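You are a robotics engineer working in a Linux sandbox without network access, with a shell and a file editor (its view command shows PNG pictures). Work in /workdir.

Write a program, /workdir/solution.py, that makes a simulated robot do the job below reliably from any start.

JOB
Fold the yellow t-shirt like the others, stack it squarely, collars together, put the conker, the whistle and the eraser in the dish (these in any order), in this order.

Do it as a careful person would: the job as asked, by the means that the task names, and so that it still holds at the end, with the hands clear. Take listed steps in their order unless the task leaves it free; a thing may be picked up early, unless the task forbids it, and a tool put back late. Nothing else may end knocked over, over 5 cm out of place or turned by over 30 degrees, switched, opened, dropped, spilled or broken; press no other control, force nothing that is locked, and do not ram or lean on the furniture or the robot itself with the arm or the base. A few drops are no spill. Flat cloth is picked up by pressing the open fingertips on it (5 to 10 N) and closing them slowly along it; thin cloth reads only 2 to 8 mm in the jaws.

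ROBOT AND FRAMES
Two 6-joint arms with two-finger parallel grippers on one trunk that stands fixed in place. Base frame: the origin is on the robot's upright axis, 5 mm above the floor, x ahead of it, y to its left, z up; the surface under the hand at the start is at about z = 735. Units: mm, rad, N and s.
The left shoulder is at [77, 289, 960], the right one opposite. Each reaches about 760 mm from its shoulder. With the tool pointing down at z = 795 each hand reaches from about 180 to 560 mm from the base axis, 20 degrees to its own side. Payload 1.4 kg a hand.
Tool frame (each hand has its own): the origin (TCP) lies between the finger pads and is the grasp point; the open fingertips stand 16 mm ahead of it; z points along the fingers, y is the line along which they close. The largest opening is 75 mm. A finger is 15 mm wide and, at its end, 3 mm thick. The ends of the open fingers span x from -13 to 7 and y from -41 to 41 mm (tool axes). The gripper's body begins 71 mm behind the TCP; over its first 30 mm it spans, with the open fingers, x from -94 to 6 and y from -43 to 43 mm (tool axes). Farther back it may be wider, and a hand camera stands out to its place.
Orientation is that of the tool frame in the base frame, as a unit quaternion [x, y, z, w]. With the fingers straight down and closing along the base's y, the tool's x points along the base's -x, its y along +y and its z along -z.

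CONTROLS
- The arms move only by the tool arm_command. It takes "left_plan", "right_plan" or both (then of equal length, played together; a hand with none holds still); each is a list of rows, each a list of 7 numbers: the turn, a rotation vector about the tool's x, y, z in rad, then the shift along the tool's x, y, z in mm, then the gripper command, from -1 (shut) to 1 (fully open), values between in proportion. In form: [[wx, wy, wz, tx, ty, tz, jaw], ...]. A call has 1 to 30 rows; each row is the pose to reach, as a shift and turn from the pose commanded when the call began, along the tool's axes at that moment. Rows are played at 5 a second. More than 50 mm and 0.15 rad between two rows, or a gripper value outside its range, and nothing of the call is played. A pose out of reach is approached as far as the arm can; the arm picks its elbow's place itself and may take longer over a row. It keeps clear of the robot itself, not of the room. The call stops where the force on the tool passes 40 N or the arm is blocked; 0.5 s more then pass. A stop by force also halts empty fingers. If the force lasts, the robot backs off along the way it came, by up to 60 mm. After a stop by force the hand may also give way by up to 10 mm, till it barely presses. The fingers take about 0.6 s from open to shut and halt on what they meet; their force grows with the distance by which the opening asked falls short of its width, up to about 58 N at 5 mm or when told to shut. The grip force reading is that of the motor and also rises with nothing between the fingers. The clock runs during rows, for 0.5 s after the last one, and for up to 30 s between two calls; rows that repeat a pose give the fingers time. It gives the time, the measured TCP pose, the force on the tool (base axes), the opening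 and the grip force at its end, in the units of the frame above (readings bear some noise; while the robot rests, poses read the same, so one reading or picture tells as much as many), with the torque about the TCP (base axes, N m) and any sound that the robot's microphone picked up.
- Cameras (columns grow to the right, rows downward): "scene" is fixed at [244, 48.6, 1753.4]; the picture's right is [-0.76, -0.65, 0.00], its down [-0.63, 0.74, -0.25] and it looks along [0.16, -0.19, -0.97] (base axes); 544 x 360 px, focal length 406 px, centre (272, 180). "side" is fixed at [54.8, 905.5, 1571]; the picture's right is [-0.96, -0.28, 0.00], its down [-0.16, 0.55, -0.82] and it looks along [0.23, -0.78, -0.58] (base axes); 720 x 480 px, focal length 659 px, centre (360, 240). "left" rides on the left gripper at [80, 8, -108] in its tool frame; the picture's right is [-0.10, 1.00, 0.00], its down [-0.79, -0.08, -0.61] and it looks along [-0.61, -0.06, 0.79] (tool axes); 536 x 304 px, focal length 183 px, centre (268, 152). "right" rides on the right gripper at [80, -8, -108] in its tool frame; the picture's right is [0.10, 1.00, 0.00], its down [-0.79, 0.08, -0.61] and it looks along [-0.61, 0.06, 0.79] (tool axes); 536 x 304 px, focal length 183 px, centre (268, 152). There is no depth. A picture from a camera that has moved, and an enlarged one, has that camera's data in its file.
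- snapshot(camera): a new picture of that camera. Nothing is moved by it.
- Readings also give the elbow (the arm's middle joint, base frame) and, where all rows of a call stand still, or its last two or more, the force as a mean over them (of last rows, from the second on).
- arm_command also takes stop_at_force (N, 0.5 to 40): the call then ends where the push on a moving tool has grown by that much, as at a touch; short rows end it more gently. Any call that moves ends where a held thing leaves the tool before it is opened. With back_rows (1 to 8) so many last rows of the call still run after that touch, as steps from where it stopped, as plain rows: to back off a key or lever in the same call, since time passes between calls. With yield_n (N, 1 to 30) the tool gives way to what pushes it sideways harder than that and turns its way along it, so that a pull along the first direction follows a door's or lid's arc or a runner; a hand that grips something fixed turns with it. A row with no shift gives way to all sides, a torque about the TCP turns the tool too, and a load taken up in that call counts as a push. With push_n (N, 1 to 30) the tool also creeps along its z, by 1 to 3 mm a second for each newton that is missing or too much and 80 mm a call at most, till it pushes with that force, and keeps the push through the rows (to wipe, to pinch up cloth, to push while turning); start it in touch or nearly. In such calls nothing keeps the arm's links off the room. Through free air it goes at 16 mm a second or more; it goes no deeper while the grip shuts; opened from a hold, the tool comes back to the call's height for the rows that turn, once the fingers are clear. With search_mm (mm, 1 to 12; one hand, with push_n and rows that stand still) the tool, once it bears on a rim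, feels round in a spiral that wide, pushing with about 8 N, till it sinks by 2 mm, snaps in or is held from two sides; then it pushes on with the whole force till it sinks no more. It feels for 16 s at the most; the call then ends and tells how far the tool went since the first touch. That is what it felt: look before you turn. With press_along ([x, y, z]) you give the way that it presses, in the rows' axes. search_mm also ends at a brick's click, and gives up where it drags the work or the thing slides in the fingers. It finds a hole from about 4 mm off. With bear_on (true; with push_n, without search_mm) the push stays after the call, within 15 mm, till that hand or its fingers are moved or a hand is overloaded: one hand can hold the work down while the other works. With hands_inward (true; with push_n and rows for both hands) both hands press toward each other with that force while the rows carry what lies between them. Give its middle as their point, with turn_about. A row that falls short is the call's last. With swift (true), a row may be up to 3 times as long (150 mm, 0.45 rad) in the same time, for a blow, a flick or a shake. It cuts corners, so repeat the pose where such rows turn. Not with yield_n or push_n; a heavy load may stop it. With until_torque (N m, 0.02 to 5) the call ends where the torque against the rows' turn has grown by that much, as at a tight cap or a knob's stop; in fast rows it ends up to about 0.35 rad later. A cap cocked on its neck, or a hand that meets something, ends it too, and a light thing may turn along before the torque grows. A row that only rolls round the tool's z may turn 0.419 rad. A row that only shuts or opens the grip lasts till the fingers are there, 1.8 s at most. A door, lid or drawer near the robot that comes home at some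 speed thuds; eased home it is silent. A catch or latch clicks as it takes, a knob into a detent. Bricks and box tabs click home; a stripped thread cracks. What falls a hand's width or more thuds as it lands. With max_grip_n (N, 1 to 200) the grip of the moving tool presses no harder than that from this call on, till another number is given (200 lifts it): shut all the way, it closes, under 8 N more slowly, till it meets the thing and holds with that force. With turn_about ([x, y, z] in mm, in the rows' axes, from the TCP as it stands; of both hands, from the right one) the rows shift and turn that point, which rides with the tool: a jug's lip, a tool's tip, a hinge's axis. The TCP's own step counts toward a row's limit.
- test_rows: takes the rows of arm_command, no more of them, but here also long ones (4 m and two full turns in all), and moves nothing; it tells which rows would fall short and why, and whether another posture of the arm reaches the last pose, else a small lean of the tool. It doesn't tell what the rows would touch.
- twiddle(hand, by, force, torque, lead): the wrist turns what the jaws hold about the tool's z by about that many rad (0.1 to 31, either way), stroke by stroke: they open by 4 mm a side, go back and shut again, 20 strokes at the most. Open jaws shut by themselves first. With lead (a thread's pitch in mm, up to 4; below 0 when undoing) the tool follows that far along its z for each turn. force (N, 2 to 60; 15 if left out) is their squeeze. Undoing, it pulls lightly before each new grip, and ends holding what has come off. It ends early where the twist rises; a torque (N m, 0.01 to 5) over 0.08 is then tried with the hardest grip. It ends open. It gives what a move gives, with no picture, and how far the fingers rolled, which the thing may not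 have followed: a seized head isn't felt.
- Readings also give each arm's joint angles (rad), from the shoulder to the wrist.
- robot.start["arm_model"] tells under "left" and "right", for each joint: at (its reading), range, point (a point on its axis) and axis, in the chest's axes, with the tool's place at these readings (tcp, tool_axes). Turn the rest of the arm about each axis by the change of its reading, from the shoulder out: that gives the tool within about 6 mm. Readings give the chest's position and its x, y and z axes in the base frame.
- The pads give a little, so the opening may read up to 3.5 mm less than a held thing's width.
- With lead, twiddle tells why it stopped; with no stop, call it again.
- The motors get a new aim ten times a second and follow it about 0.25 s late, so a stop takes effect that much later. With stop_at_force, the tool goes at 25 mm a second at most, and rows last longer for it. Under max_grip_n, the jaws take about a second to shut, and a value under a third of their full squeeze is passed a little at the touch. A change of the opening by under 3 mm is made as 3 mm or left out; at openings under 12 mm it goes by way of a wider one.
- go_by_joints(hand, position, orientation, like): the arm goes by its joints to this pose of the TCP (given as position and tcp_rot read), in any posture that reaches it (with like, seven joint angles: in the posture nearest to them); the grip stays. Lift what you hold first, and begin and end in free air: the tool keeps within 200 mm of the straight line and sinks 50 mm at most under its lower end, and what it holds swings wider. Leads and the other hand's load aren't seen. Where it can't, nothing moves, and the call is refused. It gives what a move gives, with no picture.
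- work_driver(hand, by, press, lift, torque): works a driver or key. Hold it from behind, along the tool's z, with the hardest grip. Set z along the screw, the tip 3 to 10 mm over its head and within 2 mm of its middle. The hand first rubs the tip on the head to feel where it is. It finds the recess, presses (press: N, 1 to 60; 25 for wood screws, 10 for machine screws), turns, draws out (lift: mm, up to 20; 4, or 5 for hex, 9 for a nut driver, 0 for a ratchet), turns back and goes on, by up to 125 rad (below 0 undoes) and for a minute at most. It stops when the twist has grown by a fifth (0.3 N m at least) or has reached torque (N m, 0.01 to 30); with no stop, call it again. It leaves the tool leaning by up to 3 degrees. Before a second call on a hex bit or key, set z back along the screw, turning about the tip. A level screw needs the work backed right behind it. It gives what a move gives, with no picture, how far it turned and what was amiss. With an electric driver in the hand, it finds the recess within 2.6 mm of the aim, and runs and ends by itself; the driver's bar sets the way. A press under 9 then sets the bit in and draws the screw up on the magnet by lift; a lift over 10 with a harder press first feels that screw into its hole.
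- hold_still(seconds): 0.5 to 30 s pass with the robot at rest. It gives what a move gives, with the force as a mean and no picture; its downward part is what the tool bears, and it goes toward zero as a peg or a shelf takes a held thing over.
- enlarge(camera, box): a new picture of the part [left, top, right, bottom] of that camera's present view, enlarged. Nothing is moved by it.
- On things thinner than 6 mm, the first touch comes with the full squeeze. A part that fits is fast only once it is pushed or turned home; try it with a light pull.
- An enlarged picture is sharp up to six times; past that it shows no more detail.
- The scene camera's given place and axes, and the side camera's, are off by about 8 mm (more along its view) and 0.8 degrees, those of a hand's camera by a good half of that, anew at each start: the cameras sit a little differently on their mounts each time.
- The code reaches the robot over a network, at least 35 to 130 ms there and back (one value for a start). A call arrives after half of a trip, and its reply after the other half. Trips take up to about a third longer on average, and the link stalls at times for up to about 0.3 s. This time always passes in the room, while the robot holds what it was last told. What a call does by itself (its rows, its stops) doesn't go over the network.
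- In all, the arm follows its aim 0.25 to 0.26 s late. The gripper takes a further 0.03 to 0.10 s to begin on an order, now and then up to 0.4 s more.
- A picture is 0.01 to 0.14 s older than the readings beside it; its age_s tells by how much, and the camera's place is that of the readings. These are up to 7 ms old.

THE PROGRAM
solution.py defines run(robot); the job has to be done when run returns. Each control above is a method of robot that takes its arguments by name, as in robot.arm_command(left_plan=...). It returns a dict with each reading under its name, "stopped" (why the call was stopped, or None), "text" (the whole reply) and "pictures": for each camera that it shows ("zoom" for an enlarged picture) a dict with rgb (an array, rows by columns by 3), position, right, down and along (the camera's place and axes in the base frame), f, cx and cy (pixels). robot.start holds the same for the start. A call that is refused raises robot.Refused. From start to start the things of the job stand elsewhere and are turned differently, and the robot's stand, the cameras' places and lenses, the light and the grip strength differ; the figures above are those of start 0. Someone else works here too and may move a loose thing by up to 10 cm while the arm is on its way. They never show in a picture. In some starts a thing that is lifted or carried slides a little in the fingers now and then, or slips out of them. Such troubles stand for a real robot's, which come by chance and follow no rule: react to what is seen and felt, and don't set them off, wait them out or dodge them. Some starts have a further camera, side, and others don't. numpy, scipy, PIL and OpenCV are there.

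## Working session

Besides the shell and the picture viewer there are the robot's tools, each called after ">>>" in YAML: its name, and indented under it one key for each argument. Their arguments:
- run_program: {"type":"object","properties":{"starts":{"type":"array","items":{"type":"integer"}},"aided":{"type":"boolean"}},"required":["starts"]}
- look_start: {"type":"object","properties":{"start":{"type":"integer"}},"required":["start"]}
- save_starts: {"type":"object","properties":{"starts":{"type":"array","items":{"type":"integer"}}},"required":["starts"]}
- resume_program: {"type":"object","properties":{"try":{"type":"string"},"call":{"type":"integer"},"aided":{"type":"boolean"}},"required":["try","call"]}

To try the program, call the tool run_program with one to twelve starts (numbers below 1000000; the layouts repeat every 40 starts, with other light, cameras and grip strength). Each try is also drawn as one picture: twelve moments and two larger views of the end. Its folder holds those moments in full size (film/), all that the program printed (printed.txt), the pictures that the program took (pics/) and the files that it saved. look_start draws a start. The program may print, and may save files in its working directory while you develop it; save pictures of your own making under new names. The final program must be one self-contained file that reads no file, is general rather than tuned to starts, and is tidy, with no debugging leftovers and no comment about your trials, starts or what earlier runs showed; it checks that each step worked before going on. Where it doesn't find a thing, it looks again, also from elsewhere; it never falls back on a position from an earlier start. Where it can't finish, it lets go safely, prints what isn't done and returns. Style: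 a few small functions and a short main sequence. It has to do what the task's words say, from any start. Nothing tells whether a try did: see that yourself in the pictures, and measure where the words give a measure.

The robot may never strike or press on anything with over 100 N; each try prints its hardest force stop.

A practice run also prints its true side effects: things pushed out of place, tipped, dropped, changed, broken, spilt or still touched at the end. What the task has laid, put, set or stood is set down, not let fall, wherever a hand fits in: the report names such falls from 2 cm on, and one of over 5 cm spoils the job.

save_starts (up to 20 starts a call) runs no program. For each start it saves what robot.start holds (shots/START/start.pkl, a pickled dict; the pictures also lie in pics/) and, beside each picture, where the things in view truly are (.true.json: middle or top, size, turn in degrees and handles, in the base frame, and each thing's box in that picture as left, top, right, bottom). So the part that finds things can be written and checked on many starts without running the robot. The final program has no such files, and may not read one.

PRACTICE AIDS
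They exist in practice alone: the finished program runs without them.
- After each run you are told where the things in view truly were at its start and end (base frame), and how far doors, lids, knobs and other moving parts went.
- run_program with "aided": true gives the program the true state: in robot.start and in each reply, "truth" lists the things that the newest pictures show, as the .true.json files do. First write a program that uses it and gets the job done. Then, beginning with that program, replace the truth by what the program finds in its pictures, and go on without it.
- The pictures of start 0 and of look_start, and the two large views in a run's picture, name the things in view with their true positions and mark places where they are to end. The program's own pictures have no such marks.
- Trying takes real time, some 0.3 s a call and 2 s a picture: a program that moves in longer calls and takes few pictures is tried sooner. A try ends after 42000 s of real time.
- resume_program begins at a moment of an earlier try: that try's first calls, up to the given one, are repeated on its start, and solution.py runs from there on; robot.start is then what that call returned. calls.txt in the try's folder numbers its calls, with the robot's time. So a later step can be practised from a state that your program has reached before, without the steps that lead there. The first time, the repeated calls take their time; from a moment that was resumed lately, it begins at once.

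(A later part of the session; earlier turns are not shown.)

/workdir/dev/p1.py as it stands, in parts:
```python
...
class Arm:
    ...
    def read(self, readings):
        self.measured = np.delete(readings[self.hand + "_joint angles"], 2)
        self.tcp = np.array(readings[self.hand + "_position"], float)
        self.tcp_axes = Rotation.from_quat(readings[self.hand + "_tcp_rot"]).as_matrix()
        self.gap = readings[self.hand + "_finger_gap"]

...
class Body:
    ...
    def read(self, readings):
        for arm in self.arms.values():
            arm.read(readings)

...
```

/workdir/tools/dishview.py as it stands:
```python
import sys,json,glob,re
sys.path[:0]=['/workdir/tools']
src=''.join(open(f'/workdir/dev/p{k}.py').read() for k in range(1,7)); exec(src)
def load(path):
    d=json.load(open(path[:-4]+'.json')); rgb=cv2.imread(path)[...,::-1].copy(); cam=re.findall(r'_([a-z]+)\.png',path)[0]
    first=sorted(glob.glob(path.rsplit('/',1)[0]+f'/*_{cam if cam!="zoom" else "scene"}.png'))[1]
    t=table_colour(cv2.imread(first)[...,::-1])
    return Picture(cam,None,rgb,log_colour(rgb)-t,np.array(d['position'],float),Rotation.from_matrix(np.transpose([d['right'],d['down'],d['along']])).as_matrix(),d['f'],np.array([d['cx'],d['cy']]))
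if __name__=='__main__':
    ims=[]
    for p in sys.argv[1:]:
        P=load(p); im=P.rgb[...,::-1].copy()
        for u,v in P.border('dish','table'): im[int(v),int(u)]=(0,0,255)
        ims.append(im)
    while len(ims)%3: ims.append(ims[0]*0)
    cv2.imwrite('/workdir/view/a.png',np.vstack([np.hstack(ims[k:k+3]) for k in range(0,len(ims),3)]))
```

View /workdir/view/a.png

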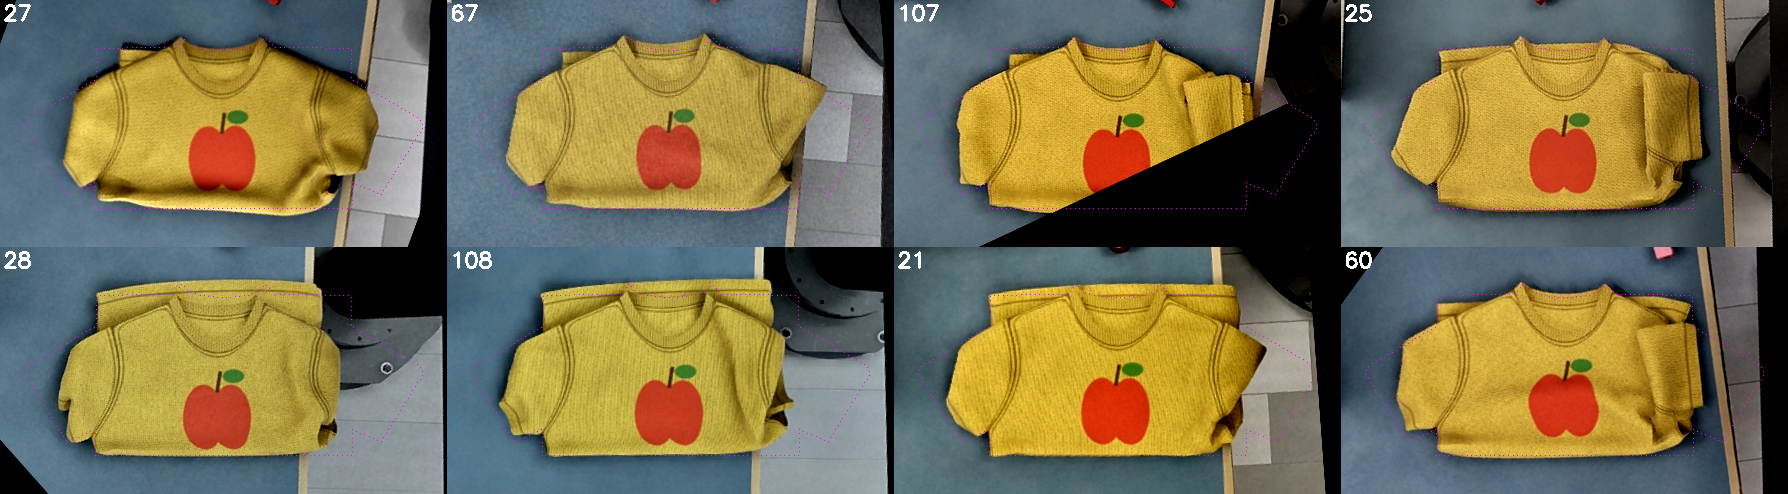

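```bash
cd /workdir; cat > tools/skew.py <<'EOF'
import glob,re,sys,pickle,numpy as np,collections
L=collections.defaultdict(list)
for d in sorted(sum((glob.glob(f'/workdir/runs/{r}_start*') for r in sys.argv[1:]),[])):
    try: t=open(d+'/out.txt').read(); T={x['name']:x for x in pickle.load(open(d+'/first.pkl','rb'))}['yellow t-shirt']
    except Exception: continue
    S={m[0]:(np.array(eval(m[1])),np.array([float(x) for x in m[2].split()]),int(m[3])) for m in re.findall(r'SHIRT (\w+) corners (\[\[.*?\]\]) neck \[(.*?)\] top (\d+)',t)}
    if 'half' not in S: continue
    c,n,top=S['half']; p=re.findall(r'PINCH right (\S+) (\S+) (\S+)',t)[0]; hd=re.findall(r'PLAN \[.*\] (\S+)',t)[0]
    o=np.array(T['own_corners']); v=np.array(T['neck'])-(o[0]+o[1])/2
    L[int(d.split('start')[1])%40].append([np.degrees(np.arctan2(v[1],v[0])),int(hd),int(p[1]),int(p[2]),c[0,0]-n[0],c[1,0]-n[0],c[0,1]-n[1],top,S['end'][1][1] if 'end' in S else np.nan])
print('lay n | head dbl askew tilt | hemL hemR cornerY top endneck')
for k,v in sorted(L.items(),key=lambda kv:np.mean(kv[1],axis=0)[5]): print(k,len(v),*np.nanmean(v,axis=0).round().astype(int),'sd',*np.nanstd(v,axis=0)[[5,8]].round().astype(int))
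EOF
python3 tools/skew.py 018 019 020 023 024 025 027 031 2>/dev/null
```

```text
lay n | head dbl askew tilt | hemL hemR cornerY top endneck
27 3 -9 -90 85 23 -9 -51 133 33 33 sd 9 4
16 3 -11 -90 75 28 -7 -22 154 44 -7 sd 1 6
18 3 3 -90 85 28 -11 -22 151 41 8 sd 11 7
17 4 -8 -90 84 30 -8 -20 155 34 -1 sd 2 2
14 7 -9 -90 85 14 -2 -18 152 43 1 sd 10 9
3 3 -3 -90 73 37 -7 -18 158 36 -4 sd 5 8
8 2 1 -90 55 30 -7 -18 160 42 -11 sd 22 7
25 2 -2 -90 85 32 -6 -17 158 42 -6 sd 13 2
11 2 3 -90 82 34 -5 -16 143 32 -6 sd 6 2
12 6 -6 -90 85 16 -1 -14 157 40 -14 sd 12 6
6 7 3 -90 85 26 -8 -13 155 32 -4 sd 7 6
2 2 -2 -90 78 33 6 -12 154 28 -11 sd 12 2
5 5 -3 -90 82 37 6 -12 160 34 -2 sd 15 4
0 2 -10 -90 85 26 -1 -12 154 30 -16 sd 18 4
13 4 -5 -90 82 33 -6 -10 152 33 8 sd 5 4
20 2 5 -90 80 38 -6 -10 161 35 -11 sd 6 4
15 2 -7 -90 75 27 6 -10 154 26 -10 sd 0 8
19 3 5 -90 85 28 -4 -8 162 32 -12 sd 11 6
7 5 -7 -80 67 34 2 -7 158 30 5 sd 11 7
21 2 -4 -90 68 28 0 -3 164 42 -4 sd 14 0
4 7 -4 -90 60 27 -4 -3 156 39 2 sd 13 5
9 1 -4 -90 85 32 -3 -2 168 31 -6 sd 0 0
1 5 -6 -90 51 30 3 1 162 30 -8 sd 9 5
10 2 -4 -80 85 36 -4 2 160 30 -2 sd 0 2
28 3 -6 -90 50 29 5 15 158 32 -1 sd 7 5
```

```bash
cd /workdir && md5sum solution.py final_b.py && cat dev/p[1-6].py | md5sum && wc -l dev/p[1-6].py && ls && cat dev/p6.py
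```

```text
5a084e942bf8cd17eb04253967cdb297  solution.py
5a084e942bf8cd17eb04253967cdb297  final_b.py
5a084e942bf8cd17eb04253967cdb297  -
  272 dev/p1.py
  313 dev/p2.py
   63 dev/p3.py
  137 dev/p4.py
  160 dev/p5.py
  279 dev/p6.py
 1224 total
dev
final_a.py
final_b.py
mk.sh
old
pics
runs
shots
solution.py
start0
tools
view


# ---------------------------------------------------------------- holding cloth

# A place in the shirt's pattern; the tool's heading against the shirt's, its tilt, its cant and its opening;
# how far the hand moves toward the hem as it closes; and the least that the jaws read with all layers in them.
Grip = namedtuple("Grip", "along left heading tilt cant jaw sweep least")
PINCH_FORCE = 7.5


def cloth_pose(scene, arm, cloth, grip):
    """The pose nearest to a grip that is in reach and clear of all else."""
    obstacles, options = scene.obstacles(), []
    tip, cant = cloth.at(grip.along, grip.left, 2), turn(level(cloth.heading + 90) * np.radians(grip.cant))
    for askew, tilt in product(range(-50, 51, 5), range(0, 45, 2)):
        pose = Pose(tip, cant @ tool_axes(cloth.heading + grip.heading + askew, tilt), grip.jaw)
        if arm.reaches(tip, pose.axes, 0.08):
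            awkward = abs(askew) / 3 + abs(tilt - grip.tilt) / 2 + max(tilt - 38, 0)
            options.append((2 * min(clearance(pose, obstacles), 8) - awkward, pose))
    return best(options, f"the {arm.hand} hand cannot reach the shirt")


def hover(scene, cloth, lines, grips):
    """Bring the hands over their grips, and follow the cloth if they see it elsewhere: (cloth, poses)."""
    body = scene.body
    for _ in range(3):
        poses = {hand: cloth_pose(scene, arm, cloth, grips[hand]) for hand, arm in body.arms.items()}
        get_ready(body)
        body.swing(**{hand: arm.above(poses[hand], 130) for hand, arm in body.arms.items()})
        seen = relocate([scene.eyes.look(hand) for hand in HANDS], lines, cloth) or cloth
        if all(distance(seen.at(*grip[:2]), cloth.at(*grip[:2])) < 25 for grip in grips.values()):
            return cloth, poses
        cloth = seen
    raise Trouble("the shirt does not stay in one place")


def close_on(body, cloth, grips, poses, force):
    """Press the open fingertips on the cloth, close them slowly along it, and ease off."""
    paths = {}
    for hand, pose in poses.items():
        sweep = -grips[hand].sweep * level(cloth.heading)
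        paths[hand] = [*body.arms[hand].landing(pose),
                       *(Pose(pose.tip + part * sweep, pose.axes, (1 - part) * pose.jaw, force)
                         for part in (*np.linspace(0, 1, 7), 1))]
    try:
        body.glide(80, **paths)
    except Trouble:  # cloth that slides between the closing fingers may stop the move
        body.glide(80, **{hand: path[-1:] * 4 for hand, path in paths.items()})
    body.glide(**{hand: body.arms[hand].above(body.arms[hand].goal, 3) for hand in poses})


def pinch(scene, cloth, lines, grips):
    """Take hold of the cloth with both hands; a hand that got too little of it tries again."""
    body = scene.body
    cloth, poses = hover(scene, cloth, lines, grips)
    for count in range(3):
        body.glide(200, **{hand: body.arms[hand].above(pose, 14 if count else 40) for hand, pose in poses.items()})
        close_on(body, cloth, grips, poses, PINCH_FORCE + count)
        poses = {hand: pose for hand, pose in poses.items()
                 if body.arms[hand].gap < (grips[hand].least if count < 2 else EMPTY)}
        if not poses:
            return cloth
        body.glide(**{hand: [pose._replace(jaw=jaw, press=PINCH_FORCE / 2) for jaw in np.linspace(0, pose.jaw, 4)]
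                      for hand, pose in poses.items()})
        poses = {hand: pose._replace(jaw=min(pose.jaw + 10, OPEN)) for hand, pose in poses.items()}
    raise Trouble("the fingers got no hold of the shirt")


def carry_cloth(body, speed, *pairs):
    body.follow(speed, *pairs)
    if min(body.left.gap, body.right.gap) < EMPTY:
        raise Trouble("the shirt slipped out of the fingers")


def release(body):
    """Open both hands a little and draw them back along the fingers, then up."""
    paths = {}
    for hand, arm in body.arms.items():
        pose = arm.goal._replace(jaw=25)
        back = arm.leaned(pose.tip - 35 * pose.axes[:, 2], pose.axes)
        paths[hand] = [pose, pose, back, arm.leaned(back.tip + 90 * UP - 20 * level(arm.bearing(back.tip)), back.axes)]
    body.glide(100, **paths)
    get_ready(body, ["right"])
    park(body)


# ---------------------------------------------------------------- the fold across

CROSS_FOLD = 230  # from the hem
HANG = 208  # how far the doubled shirt hangs below the hands
SIDE_GRIPS = {hand: Grip(CROSS_FOLD, 142 * side, 85, 15, 0, 50, 0, EMPTY) for hand, side in SIDE.items()}
EDGE_GRIPS = {"left": Grip(CROSS_FOLD + 14, 92, 0, 32, 0, 55, 0, 3), "right": Grip(422, 77, 90, 30, 6, 70, 29, 3)}
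DOUBLED = mirrored([(CROSS_FOLD, 167), *SHIRT[1:5], (398, 166), (438, 166), *SHIRT[7:12]])
DOUBLED_LINES = {("yellow", "table"): dotted(DOUBLED, 6), ("print", "yellow"): dotted(APPLE, 10)}


def covered(doubled, points):
    along, left, _ = doubled.local(points).T
    return (along > CROSS_FOLD - 50) & (along < 495) & (abs(left) < 290)


def plan_doubled(scene, floor, places):
    """Where to lay the shirt doubled, with its collar to the right: on free table, in easy reach of both hands."""
    left, right, options = scene.body.left, scene.body.right, []
    footprint = np.array(list(product(range(CROSS_FOLD, 490, 15), range(-100, 261, 20), [0])))
    shoulder = EDGE_GRIPS["right"]
    for x, y, heading in product(range(440, 621, 10), range(-60, 241, 10), range(-100, -49, 10)):
        doubled = Frame(Frame(np.array([x, y, scene.height]), heading).at(-shoulder.along, -shoulder.left), heading)
        first, last = (doubled.at(along, SIDE_GRIPS["right"].left) for along in (CROSS_FOLD + HANG, CROSS_FOLD))
        strains = [2 * (right.stretch(doubled.at(*shoulder[:2])) - 595), right.stretch(last) - 620, 2 * (285 - last[0]),
                   2 * (285 - first[0]), left.stretch(doubled.at(*EDGE_GRIPS["left"][:2])) - 490]
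        in_the_way = sum(covered(doubled, thing.core) for thing in scene.things)
        no_room = max(15 * in_the_way - np.sum(~covered(doubled, places + [0, 15, 0])), 0)
        cost = np.sum(np.maximum(strains, 0) ** 2) / 40 + 4 * np.sum(floor.room_at(doubled.world(footprint)) == 0)
        options.append((y / 100 - abs(heading + 80) / 10 - cost - 25 * in_the_way - 6 * no_room, doubled))
    return best(options, "there is no room for folding")


def make_room(scene, shirt):
    """Choose the place for the doubled shirt, and set aside the small things that lie there."""
    floor = Floor(scene, shirt)
    grid = np.array(list(product(range(270, 500, 20), range(-400, 200, 20), [scene.height])))
    places = grid[(floor.room_at(grid) > 28) & (shirt.local(grid)[:, 1] < -290)]
    doubled = plan_doubled(scene, floor, places)
    places = places[~covered(doubled, places + [0, 15, 0])]
    merits = (np.minimum(floor.room_at(places), 45) / 3 + np.minimum(distance(places, scene.pile.origin), 220) / 8
              - distance(places, scene.dish.origin) / 100)
    for count in range(6):
        in_the_way = [thing for thing in scene.loose() if covered(doubled, thing.core)]
        if not in_the_way or not len(places):
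            break
        with attempt(scene):
            taken = take(scene, in_the_way[count % len(in_the_way)], dict.fromkeys(HANDS, 0))
            set_on_table(scene, *taken, zip(places, merits))
        scene.survey()
    return doubled


def bring_near(scene, shirt):
    """Slide the shirt with the left fingertips till the right hand reaches its side."""
    body, left = scene.body, scene.body.left
    for _ in range(3):
        too_far = body.right.stretch(shirt.at(*SIDE_GRIPS["right"][:2])) - 632
        if too_far < 0:
            break
        start, shift = shirt.at(170, -110, 2), (1.25 * too_far + 30) * level(-125)
        first, last = (left.leaned(tip, tool_axes(left.bearing(start)), OPEN) for tip in (start, start + shift))
        get_ready(body, ["left"])
        body.glide(200, left=left.above(first, 40))
        body.glide(80, left=[*left.landing(first), first._replace(press=5), last._replace(press=5), last,
                             left.above(last, 60)])
        park(body)
        expected = Frame(shirt.origin + 0.8 * shift, shirt.heading)
        shirt = relocate([scene.eyes.look("scene")], SHIRT_LINES, expected) or expected
    return shirt


def fold_across(scene, shirt, doubled):
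    """Lift the shirt by its middle, so that it hangs double, and lay it down with the hem half underneath."""
    body = scene.body
    shirt = pinch(scene, shirt, SHIRT_LINES, SIDE_GRIPS)
    askew = {hand: heading_of(-arm.goal.axes[:, 0]) - shirt.heading for hand, arm in body.arms.items()}

    def pair(frame, along, height, lean):
        headings = {"left": max(frame.heading + askew["left"], -40), "right": max(frame.heading + askew["right"], 70)}
        return {hand: arm.leaned(frame.at(along, SIDE_GRIPS[hand].left, height), tool_axes(headings[hand]), by=lean)
                for hand, arm in body.arms.items()}

    collar = CROSS_FOLD + HANG + 16
    start, end = Frame(shirt.at(CROSS_FOLD, 0), shirt.heading), Frame(doubled.at(collar, 0), doubled.heading)
    last = pair(doubled, CROSS_FOLD + 14, 10, 38)
    last["right"] = body.right.above(last["right"], lowest(last["right"].axes))
    carry_cloth(body, 160, pair(start, 0, 110, 50), *(pair(frame, 0, HANG + 45, 65) for frame in start.toward(end, 5)))
    carry_cloth(body, 110, pair(end, 0, HANG, 65), pair(end, 80 - HANG, 80, 55), last)
    release(body)
    seen = (relocate([scene.eyes.close_up(doubled.at(335, 0), 290)], DOUBLED_LINES, doubled)
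            or relocate(list(look_round(scene.eyes, ["left"])), DOUBLED_LINES, doubled))
    if not seen:
        raise Trouble("the fold across did not come out flat")
    return seen


# ---------------------------------------------------------------- the sides, folded under on the pile

FOLDED_HEIGHT = 44.0
# The left hand's way over the pile: toward the collar, to the left, and above the pile's top.
WAY = np.array([(-81.0, 150, 340), (-81, -90, 170), (-85, 15, 88), (-89, 75, 28)])
FULL_STRETCH = 775.0


def edge_pair(body, frame, span, height, roll):
    """The hands on the left edge's fold line; the left one rolls about that line, so its pleat isn't twisted."""
    left, tip, tilt = body.left, frame.at(0, 0, height), EDGE_GRIPS["left"].tilt
    rolled = [turn(level(frame.heading) * np.radians(-angle)) @ tool_axes(frame.heading, tilt)
              for angle in np.arange(roll, 92, 2)]
    stretched = turn(UP * np.radians(left.bearing(tip) - frame.heading + 90 - tilt)) @ rolled[-1]
    axes = next((axes for axes in rolled if left.reaches(tip, axes, 0.08)), stretched if roll > 50 else rolled[0])
    aloft = np.clip((height - 120) / 110, 0, 1)
    shoulder = frame.at(span, -23, height - 10 * aloft)
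    return {"left": left.leaned(tip, axes),
            "right": body.right.leaned(shoulder, tool_axes(frame.heading + 80, 14 + 12 * aloft))}


def way_over(body, pile, span):
    """The left hand's way over the pile, with its outermost points drawn in till both hands reach them."""
    way = WAY + PILE.height * UP
    while body.right.stretch(pile.world(way[0] + [span, 0, 0])) > FULL_STRETCH - 5 and way[0, 1] > way[3, 1]:
        way[0, 1] -= 2
    while body.left.stretch(pile.world(way[1])) > FULL_STRETCH and way[1, 1] < way[2, 1]:
        way[1] += [0, 2, 0.7]
    return way


def fold_onto_pile(scene, doubled):
    """Hang the doubled shirt from its left edge, trail its right side onto the pile, and come back over it."""
    body, left, right, pile = scene.body, scene.body.left, scene.body.right, scene.pile
    pinch(scene, doubled, DOUBLED_LINES, EDGE_GRIPS)
    span = distance(left.goal.tip, right.goal.tip) + 10
    way = way_over(body, pile, span)
    start = Frame(np.r_[left.goal.tip[:2], scene.height], doubled.heading)
    over = [Frame(pile.at(along, across), pile.heading) for along, across, _ in way]
    flight = [edge_pair(body, frame, span, way[0, 2] + 10, 15 * k) for k, frame in enumerate(start.toward(over[0], 5))]
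    laying = [edge_pair(body, frame, span, height, 60) for frame, height in zip(over, way[:, 2])]
    carry_cloth(body, 150, *(edge_pair(body, start, span, height, 0) for height in (110, 230)), *flight)
    carry_cloth(body, 60, *laying[:1] * 3)
    carry_cloth(body, 100, laying[1])
    carry_cloth(body, 100, *laying[2:])
    parted = right.goal._replace(jaw=14)
    body.glide(60, right=[parted, parted, right.leaned(parted.tip + 34 * level(pile.heading), parted.axes)])
    release(body)
    scene.pile_height += FOLDED_HEIGHT


def pat_flat(scene):
    """Press the folded shirt's bulging side down with the right fingertips."""
    body, arm, pile, path = scene.body, scene.body.right, scene.pile, []
    for along in (-75, -25, 30):
        pose = arm.leaned(pile.at(along, -28, PILE.height + FOLDED_HEIGHT / 2), tool_axes(pile.heading, 30), 60)
        path += [arm.above(pose, 45), pose, pose._replace(press=3), pose, arm.above(pose, 45)]
    get_ready(body, ["right"])
    body.swing(right=arm.above(path[0], 60))
    body.glide(100, right=[*path, arm.above(path[-1], 60)])
    park(body)


def lies_square(scene):
    """Whether the folded shirt's edges are seen within 25 mm of the pile's."""
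    picture = scene.eyes.close_up(scene.pile.at(0, 0, scene.pile_height), 230)
    blobs = [blob for blob in picture.blobs("yellow", scene.height + PILE.height + FOLDED_HEIGHT / 2)
             if distance(blob.core, scene.pile.origin) < 150]
    if not blobs:
        return False
    points = scene.pile.local(blobs[0].points)[:, :2]
    edges = np.array([points.max(axis=0), -points.min(axis=0)])
    return np.abs(edges - [PILE.length / 2 + 4, PILE.width / 2 + 4]).max() < 25


def run(robot):
    scene = Scene(robot)
    steps = ["folding and stacking the t-shirt", "putting the conker, the whistle and the eraser in the dish"]
    try:
        shirt = calibrate(scene.body, scene.eyes)
        scene.height = shirt.origin[2]
        scene.survey(THING_COUNT)
        place = make_room(scene, shirt)
        doubled = fold_across(scene, bring_near(scene, shirt), place)
        scene.survey()
        fold_onto_pile(scene, doubled)
        pat_flat(scene)
        if not lies_square(scene):
            print("Not done: the t-shirt is on the pile, but its edges are not seen to lie square with it.")
        del steps[0]
        fill_dish(scene, free=Frame(doubled.at(420, -40), doubled.heading))
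    except (Trouble, robot.Refused) as trouble:
        print(f"Not done: {', and '.join(steps)}; {trouble}.")
        with suppress(Trouble, robot.Refused):
            let_go(scene)
            for hand in HANDS[::-1]:
                park(scene.body, [hand])
```

```bash
cd /workdir && ls runs | tail -5 && cat tools/fin.py && python3 tools/fin.py 030
```

```text
031_start60
031_start61
031_start65
031_start67
031_start68
"""top views + edge measures of unaided runs, from the program's own scene close-ups"""
import sys,glob; RUN=sys.argv[1]; sys.argv=['x']; sys.path.insert(0,'/workdir/tools')
from dishview import *
tiles=[]
for r in sorted(glob.glob(f'runs/{RUN}_start*'),key=lambda d:int(d.split('start')[1])):
    Z=[load(f) for f in sorted(glob.glob(r+'/pics/*_zoom.png'))]; h=741
    b=next(Z[0].blobs('green',h+58)); F=Frame(b.frame.at(0,0,-58),b.frame.heading); G=F.local(b.points)[:,:2]
    P=min(Z,key=lambda P:distance(P.project(F.at(0,0,100))/P.rgb.shape[1::-1],0.5)-P.focal/1e4)
    Y=F.local(next(P.blobs('yellow',h+84)).points)[:,:2]
    im=np.uint8(P.sample(P.rgb,Chart(Frame(F.at(0,0,84),F.heading),160,150,1.0).points)).transpose(1,0,2)[::-1,::-1,::-1].copy()
    cv2.rectangle(im,(150-95,160-115),(150+95,160+115),(255,0,255),1); cv2.putText(im,r.split('start')[1],(3,20),0,.7,(255,255,255),2); tiles.append(im)
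    print(r.split('start')[1],'edges off',(Y.min(0)-G.min(0)).round(),(Y.max(0)-G.max(0)).round(),'size',np.ptp(Y,axis=0).round(),'green',np.ptp(G,axis=0).round())
while len(tiles)%6: tiles.append(tiles[0]*0)
cv2.imwrite('view/a.png',np.vstack([np.hstack(tiles[k:k+6]) for k in range(0,len(tiles),6)]))
20 edges off [-19.  -2.] [-1.  7.] size [237. 188.] green [220. 178.]
21 edges off [-7. -8.] [10. -1.] size [237. 189.] green [221. 182.]
22 edges off [  6. -10.] [7. 1.] size [224. 192.] green [223. 181.]
23 edges off [4. 2.] [ 5. 10.] size [221. 187.] green [220. 178.]
24 edges off [ 2. -4.] [ 7. -0.] size [227. 187.] green [222. 183.]
25 edges off [-7.  3.] [4. 9.] size [233. 187.] green [222. 182.]
26 edges off [-1. -4.] [-5.  7.] size [212. 186.] green [217. 176.]
27 edges off [-6. -8.] [8. 1.] size [232. 188.] green [218. 179.]
28 edges off [  9. -17.] [4. 3.] size [214. 197.] green [218. 177.]
29 edges off [ 7. -4.] [3. 8.] size [213. 190.] green [217. 178.]
```

```bash
cd /workdir && cat dev/p1.py
```

```text
"""Fold the yellow t-shirt, stack it on the pile, then put the three small things in the dish.

Units are mm, N and s; headings and tilts are in degrees. A hand's place is that of its fingertips.
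"""
from collections import namedtuple
from contextlib import contextmanager, suppress
from itertools import chain, product

import cv2
import numpy as np
from scipy.spatial import cKDTree
from scipy.spatial.transform import Rotation


class Trouble(Exception):
    """A step could not be done."""


# ---------------------------------------------------------------- arms

HANDS = ("left", "right")
SIDE = {"left": 1, "right": -1}
MOUNT = {hand: np.array([60.0, 300.0 * side, 960.0]) for hand, side in SIDE.items()}
UP = np.array([0.0, 0.0, 1.0])
TIP = np.array([4.0, 0.0, 16.0])  # the fingertips, from the TCP in the tool's axes
BOOM = np.array([76.0, 0.0, -124.0])  # the hand's camera, from the fingertips
OPEN = 75.0
EMPTY, THIN = 0.8, 4.0  # shut jaws read more than this with cloth, and with a small thing, in them
JOINT_MIN = np.array([-2.5, -1.5, 0.5, -1.5, 0.08, -2.02])
JOINT_MAX = np.array([2.5, 2.0, 3.0, 1.5, 3.06, 2.02])
JOINT_LAG = np.radians([0.22, 0.9, 0.58, 0.62, 0.48, 0.4])  # friction makes a joint trail by this
JOINT_STIFFNESS = np.array([80e3, 80e3, 80e3, 10e3, 10e3, 10e3])  # N mm / rad

Pose = namedtuple("Pose", "tip axes jaw press", defaults=(None, 0.0))


def unit(vector):
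    return vector / np.linalg.norm(vector)


def distance(one, other):
    return np.linalg.norm(one - other, axis=-1)


def turn(vector):
    return Rotation.from_rotvec(vector).as_matrix()


def turn_of(matrix):
    return Rotation.from_matrix(matrix).as_rotvec()


def level(heading):
    return np.array([np.cos(np.radians(heading)), np.sin(np.radians(heading)), 0.0])


def heading_of(vector):
    return np.degrees(np.arctan2(vector[1], vector[0]))


def tool_axes(heading, tilt=0.0):
    """Fingers down, leaning by tilt toward heading, and closing across it."""
    return turn(UP * np.radians(heading)) @ turn([0, -np.radians(tilt), 0]) @ np.diag([-1.0, 1.0, -1.0])


def forward(hand, joints):
    """The fingertips, the tool's axes and the Jacobian at these six joint angles."""
    side = SIDE[hand]
    links = [(0, 0, 0), (20, 0, 0), (0, 0, 264), (245, 0, 60), (74, 0, 0), (0, 0, 0)]
    hinges = np.array([(0, 0, -side), (0, 1, 0), (0, 1, 0), (0, 1, 0), (0, 0, side), (-side, 0, 0)])
    place, frame, places, pins = MOUNT[hand], np.eye(3), [], []
    for link, hinge, angle in zip(links, hinges, joints - np.pi / 2 * np.array([0, 0, 1, 0, 1, 0])):
        place = place + frame @ link
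        places.append(place)
        pins.append(frame @ hinge)
        frame = frame @ turn(hinge * angle)
    axes = frame @ [[0, 0, 1], [0, 1, 0], [-1, 0, 0]]
    tip = place + axes @ (TIP + [44, 0, 166.3])
    return tip, axes, np.vstack([np.cross(pins, tip - np.array(places)).T, np.transpose(pins)])


def inverse(hand, tip, axes):
    """The joint angles for a pose; one out of reach gives angles outside the joints' ranges."""
    wrist = tip - axes @ (TIP + [44, 0, 166.3]) - MOUNT[hand]
    out, fingers = unit(wrist * [1, 1, 0]), axes[:, 2]
    swivel = np.arcsin(np.clip(fingers @ np.cross(UP, out), -1, 1))
    pitch = (np.arctan2(fingers @ out, fingers[2]) + 1) % (2 * np.pi) - 1
    ahead, above = wrist @ out - 20 - 74 * np.sin(pitch), wrist[2] - 74 * np.cos(pitch)
    upper, fore = 264.0, 252.2
    bend = np.arccos(np.clip((ahead**2 + above**2 - upper**2 - fore**2) / (2 * upper * fore), -1, 1))
    shoulder = np.arctan2(ahead, above) - np.arctan2(fore * np.sin(bend), upper + fore * np.cos(bend))
    elbow = bend + np.arctan2(60, 245)
    unrolled = np.cos(pitch) * out - np.sin(pitch) * UP
    roll = np.arctan2(np.cross(unrolled, axes[:, 0]) @ fingers, unrolled @ axes[:, 0])
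    side = SIDE[hand]
    return np.array([-side * np.arctan2(out[1], out[0]), shoulder, elbow, pitch - shoulder - elbow,
                     np.pi / 2 + side * swivel, -side * roll])


class Arm:
    """One arm: where it is sent, and how far its joints and its camera are off their readings."""

    def __init__(self, hand, readings):
        self.hand = hand
        self.offsets = np.zeros(6)
        self.lag = np.zeros(6)
        self.jaw = readings[hand + "_finger_gap"]
        self.read(readings)
        self.halt()

    def halt(self):
        self.command, self.joints, self.press = (self.tcp, self.tcp_axes), self.measured, 0.0

    def read(self, readings):
        self.measured = np.delete(readings[self.hand + "_joint angles"], 2)
        self.tcp = np.array(readings[self.hand + "_position"], float)
        self.tcp_axes = Rotation.from_quat(readings[self.hand + "_tcp_rot"]).as_matrix()
        self.gap = readings[self.hand + "_finger_gap"]

    @property
    def goal(self):
        return Pose(*forward(self.hand, self.joints + self.offsets)[:2], self.jaw, self.press)

    @property
    def tip(self):
        return forward(self.hand, self.measured + self.offsets)[0]

    def bearing(self, point):
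        return heading_of(point - MOUNT[self.hand])

    def stretch(self, point):
        return np.linalg.norm((point - MOUNT[self.hand])[:2])

    def solve(self, tip, axes):
        return inverse(self.hand, tip, axes) - self.offsets

    def reaches(self, tip, axes, spare=0.05):
        joints = self.solve(tip, axes)
        return bool(np.all(joints > JOINT_MIN + spare) and np.all(joints < JOINT_MAX - spare))

    def leaned(self, tip, axes, jaw=None, by=0):
        """The pose with the tool leaned outward by an angle, or as near to that as the reach allows."""
        for angle in sorted(range(-60, 102, 2), key=lambda angle: abs(angle - by)):
            leaning = turn(level(self.bearing(tip) - 90) * np.radians(angle)) @ axes
            if self.reaches(tip, leaning, 0.08):
                return Pose(tip, leaning, jaw)
        raise Trouble(f"the {self.hand} hand cannot reach {np.round(tip)}")

    def above(self, pose, height):
        return self.leaned(pose.tip + height * UP, pose.axes, pose.jaw)

    def landing(self, pose):
        """The last poses on the way down to a pose, close together so that it is reached gently."""
        return [self.above(pose, height) for height in (14, 8, 3)]

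    def straight(self, start, end, count):
        """Steps (six joints, jaw, press) along a straight line."""
        twist, steps = turn_of(end.axes @ start.axes.T), []
        for part in np.arange(1, count + 1) / count:
            tip, jaw, press = (start[k] + part * (end[k] - start[k]) for k in (0, 2, 3))
            axes = turn(part * twist) @ start.axes
            if not self.reaches(tip, axes, 0.0):
                axes = self.leaned(tip, axes).axes
            steps.append(np.r_[self.solve(tip, axes), jaw, press])
        return steps

    def commands(self, steps):
        """For each step the TCP pose to command, which makes up for friction and adds the press."""
        joints, lag, commands = self.joints, self.lag, []
        for step in steps:
            lag = np.clip(lag + np.clip((step[:6] - joints) / 0.006, -1, 1), -1, 1)
            joints = step[:6]
            give = -forward(self.hand, joints)[2][2] * step[7] / JOINT_STIFFNESS
            aim = np.clip(joints + lag * JOINT_LAG + give, JOINT_MIN, JOINT_MAX)
            tip, axes, _ = forward(self.hand, aim)
            commands.append((tip - axes @ TIP, axes, lag, step))
        return commands

    def rows(self, commands):
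        origin, frame = self.command
        return [np.r_[turn_of(frame.T @ axes), frame.T @ (tcp - origin),
                      np.clip(2 * step[6] / OPEN - 1, -1, 1)].tolist() for tcp, axes, _, step in commands]

    def sent(self, command):
        *self.command, self.lag, step = command
        self.joints, self.jaw, self.press = step[:6], step[6], step[7]


class Body:
    """Both arms, moved together."""

    def __init__(self, robot):
        self.robot = robot
        self.arms = {hand: Arm(hand, robot.start) for hand in HANDS}
        self.left, self.right = self.arms.values()

    def read(self, readings):
        for arm in self.arms.values():
            arm.read(readings)

    def glide(self, speed=120.0, **paths):
        """Move each named hand straight through its poses (one, or a list), in step with the other."""
        paths = {hand: path if isinstance(path, list) else [path] for hand, path in paths.items()}
        last = {hand: self.arms[hand].goal for hand in paths}
        steps = {hand: [] for hand in paths}
        for poses in zip(*paths.values()):
            ends = {hand: pose if pose.jaw is not None else pose._replace(jaw=last[hand].jaw)
                    for hand, pose in zip(paths, poses)}
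            seconds = max(max(np.linalg.norm(end.tip - last[hand].tip) / speed, abs(end.press - last[hand].press) / 12,
                              np.linalg.norm(turn_of(end.axes @ last[hand].axes.T)) / 0.6)
                          for hand, end in ends.items())
            for hand, end in ends.items():
                steps[hand] += self.arms[hand].straight(last[hand], end, int(5 * seconds) + 1)
            last = ends
        self.play(steps)

    def follow(self, speed, *pairs):
        """Move both hands through pairs of poses."""
        self.glide(speed, **{hand: [pair[hand] for pair in pairs] for hand in HANDS})

    def swing(self, **poses):
        """Move each named hand to a pose by its joints, through free air."""
        spans = {}
        for hand, pose in poses.items():
            arm = self.arms[hand]
            if np.linalg.norm(arm.tip - arm.goal.tip) > 25:
                self.regain(arm)
            jaw = arm.jaw if pose.jaw is None else pose.jaw
            spans[hand] = np.r_[arm.joints, arm.jaw, 0], np.r_[arm.solve(pose.tip, pose.axes), jaw, 0]
        count = max(int(np.abs(end - start)[:6].max() / 0.1) + 1 for start, end in spans.values())
        self.play({hand: np.linspace(*span, count + 1)[1:] for hand, span in spans.items()})

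    def play(self, steps):
        """Play joint steps, halving any that is too long for one row."""
        arms = [self.arms[hand] for hand in steps]
        steps = [[np.r_[arm.joints, arm.jaw, arm.press], *steps[arm.hand]] for arm in arms]
        for _ in range(8):
            commands = [arm.commands(own[1:]) for arm, own in zip(arms, steps)]
            too_long = {k for arm, own in zip(arms, commands) for k, (a, b) in enumerate(zip([arm.command] + own, own))
                        if np.linalg.norm(b[0] - a[0]) > 48 or np.linalg.norm(turn_of(b[1] @ a[1].T)) > 0.14}
            if not too_long:
                break
            for k in sorted(too_long, reverse=True):
                for own in steps:
                    own.insert(k + 1, (own[k] + own[k + 1]) / 2)
        for first in range(0, len(commands[0]), 30):
            self.send(arms, [own[first:first + 30] for own in commands])

    def send(self, arms, commands):
        reply = self.robot.arm_command(**{arm.hand + "_plan": arm.rows(own) for arm, own in zip(arms, commands)})
        self.read(reply)
        for arm, own in zip(arms, commands):
            arm.sent(own[-1])
            if reply["stopped"]:
                arm.halt()
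        if reply["stopped"]:
            raise Trouble(f"a move {reply['stopped']}")
        for arm in arms:
            if any(key.startswith(arm.hand + " hand out of reach") for key in reply):
                short = distance(arm.tip, arm.goal.tip)
                self.regain(arm)
                if short > 25:
                    raise Trouble(f"the {arm.hand} hand fell short of its goal")

    def regain(self, arm):
        """Give an arm whose commanded pose is in doubt a known one again: the pose that it is in."""
        with suppress(self.robot.Refused):
            reply = self.robot.go_by_joints(hand=arm.hand, position=arm.tcp.tolist(),
                                            orientation=Rotation.from_matrix(arm.tcp_axes).as_quat().tolist(),
                                            like=np.insert(arm.measured, 2, 0).tolist())
            arm.halt()
            self.read(reply)
```

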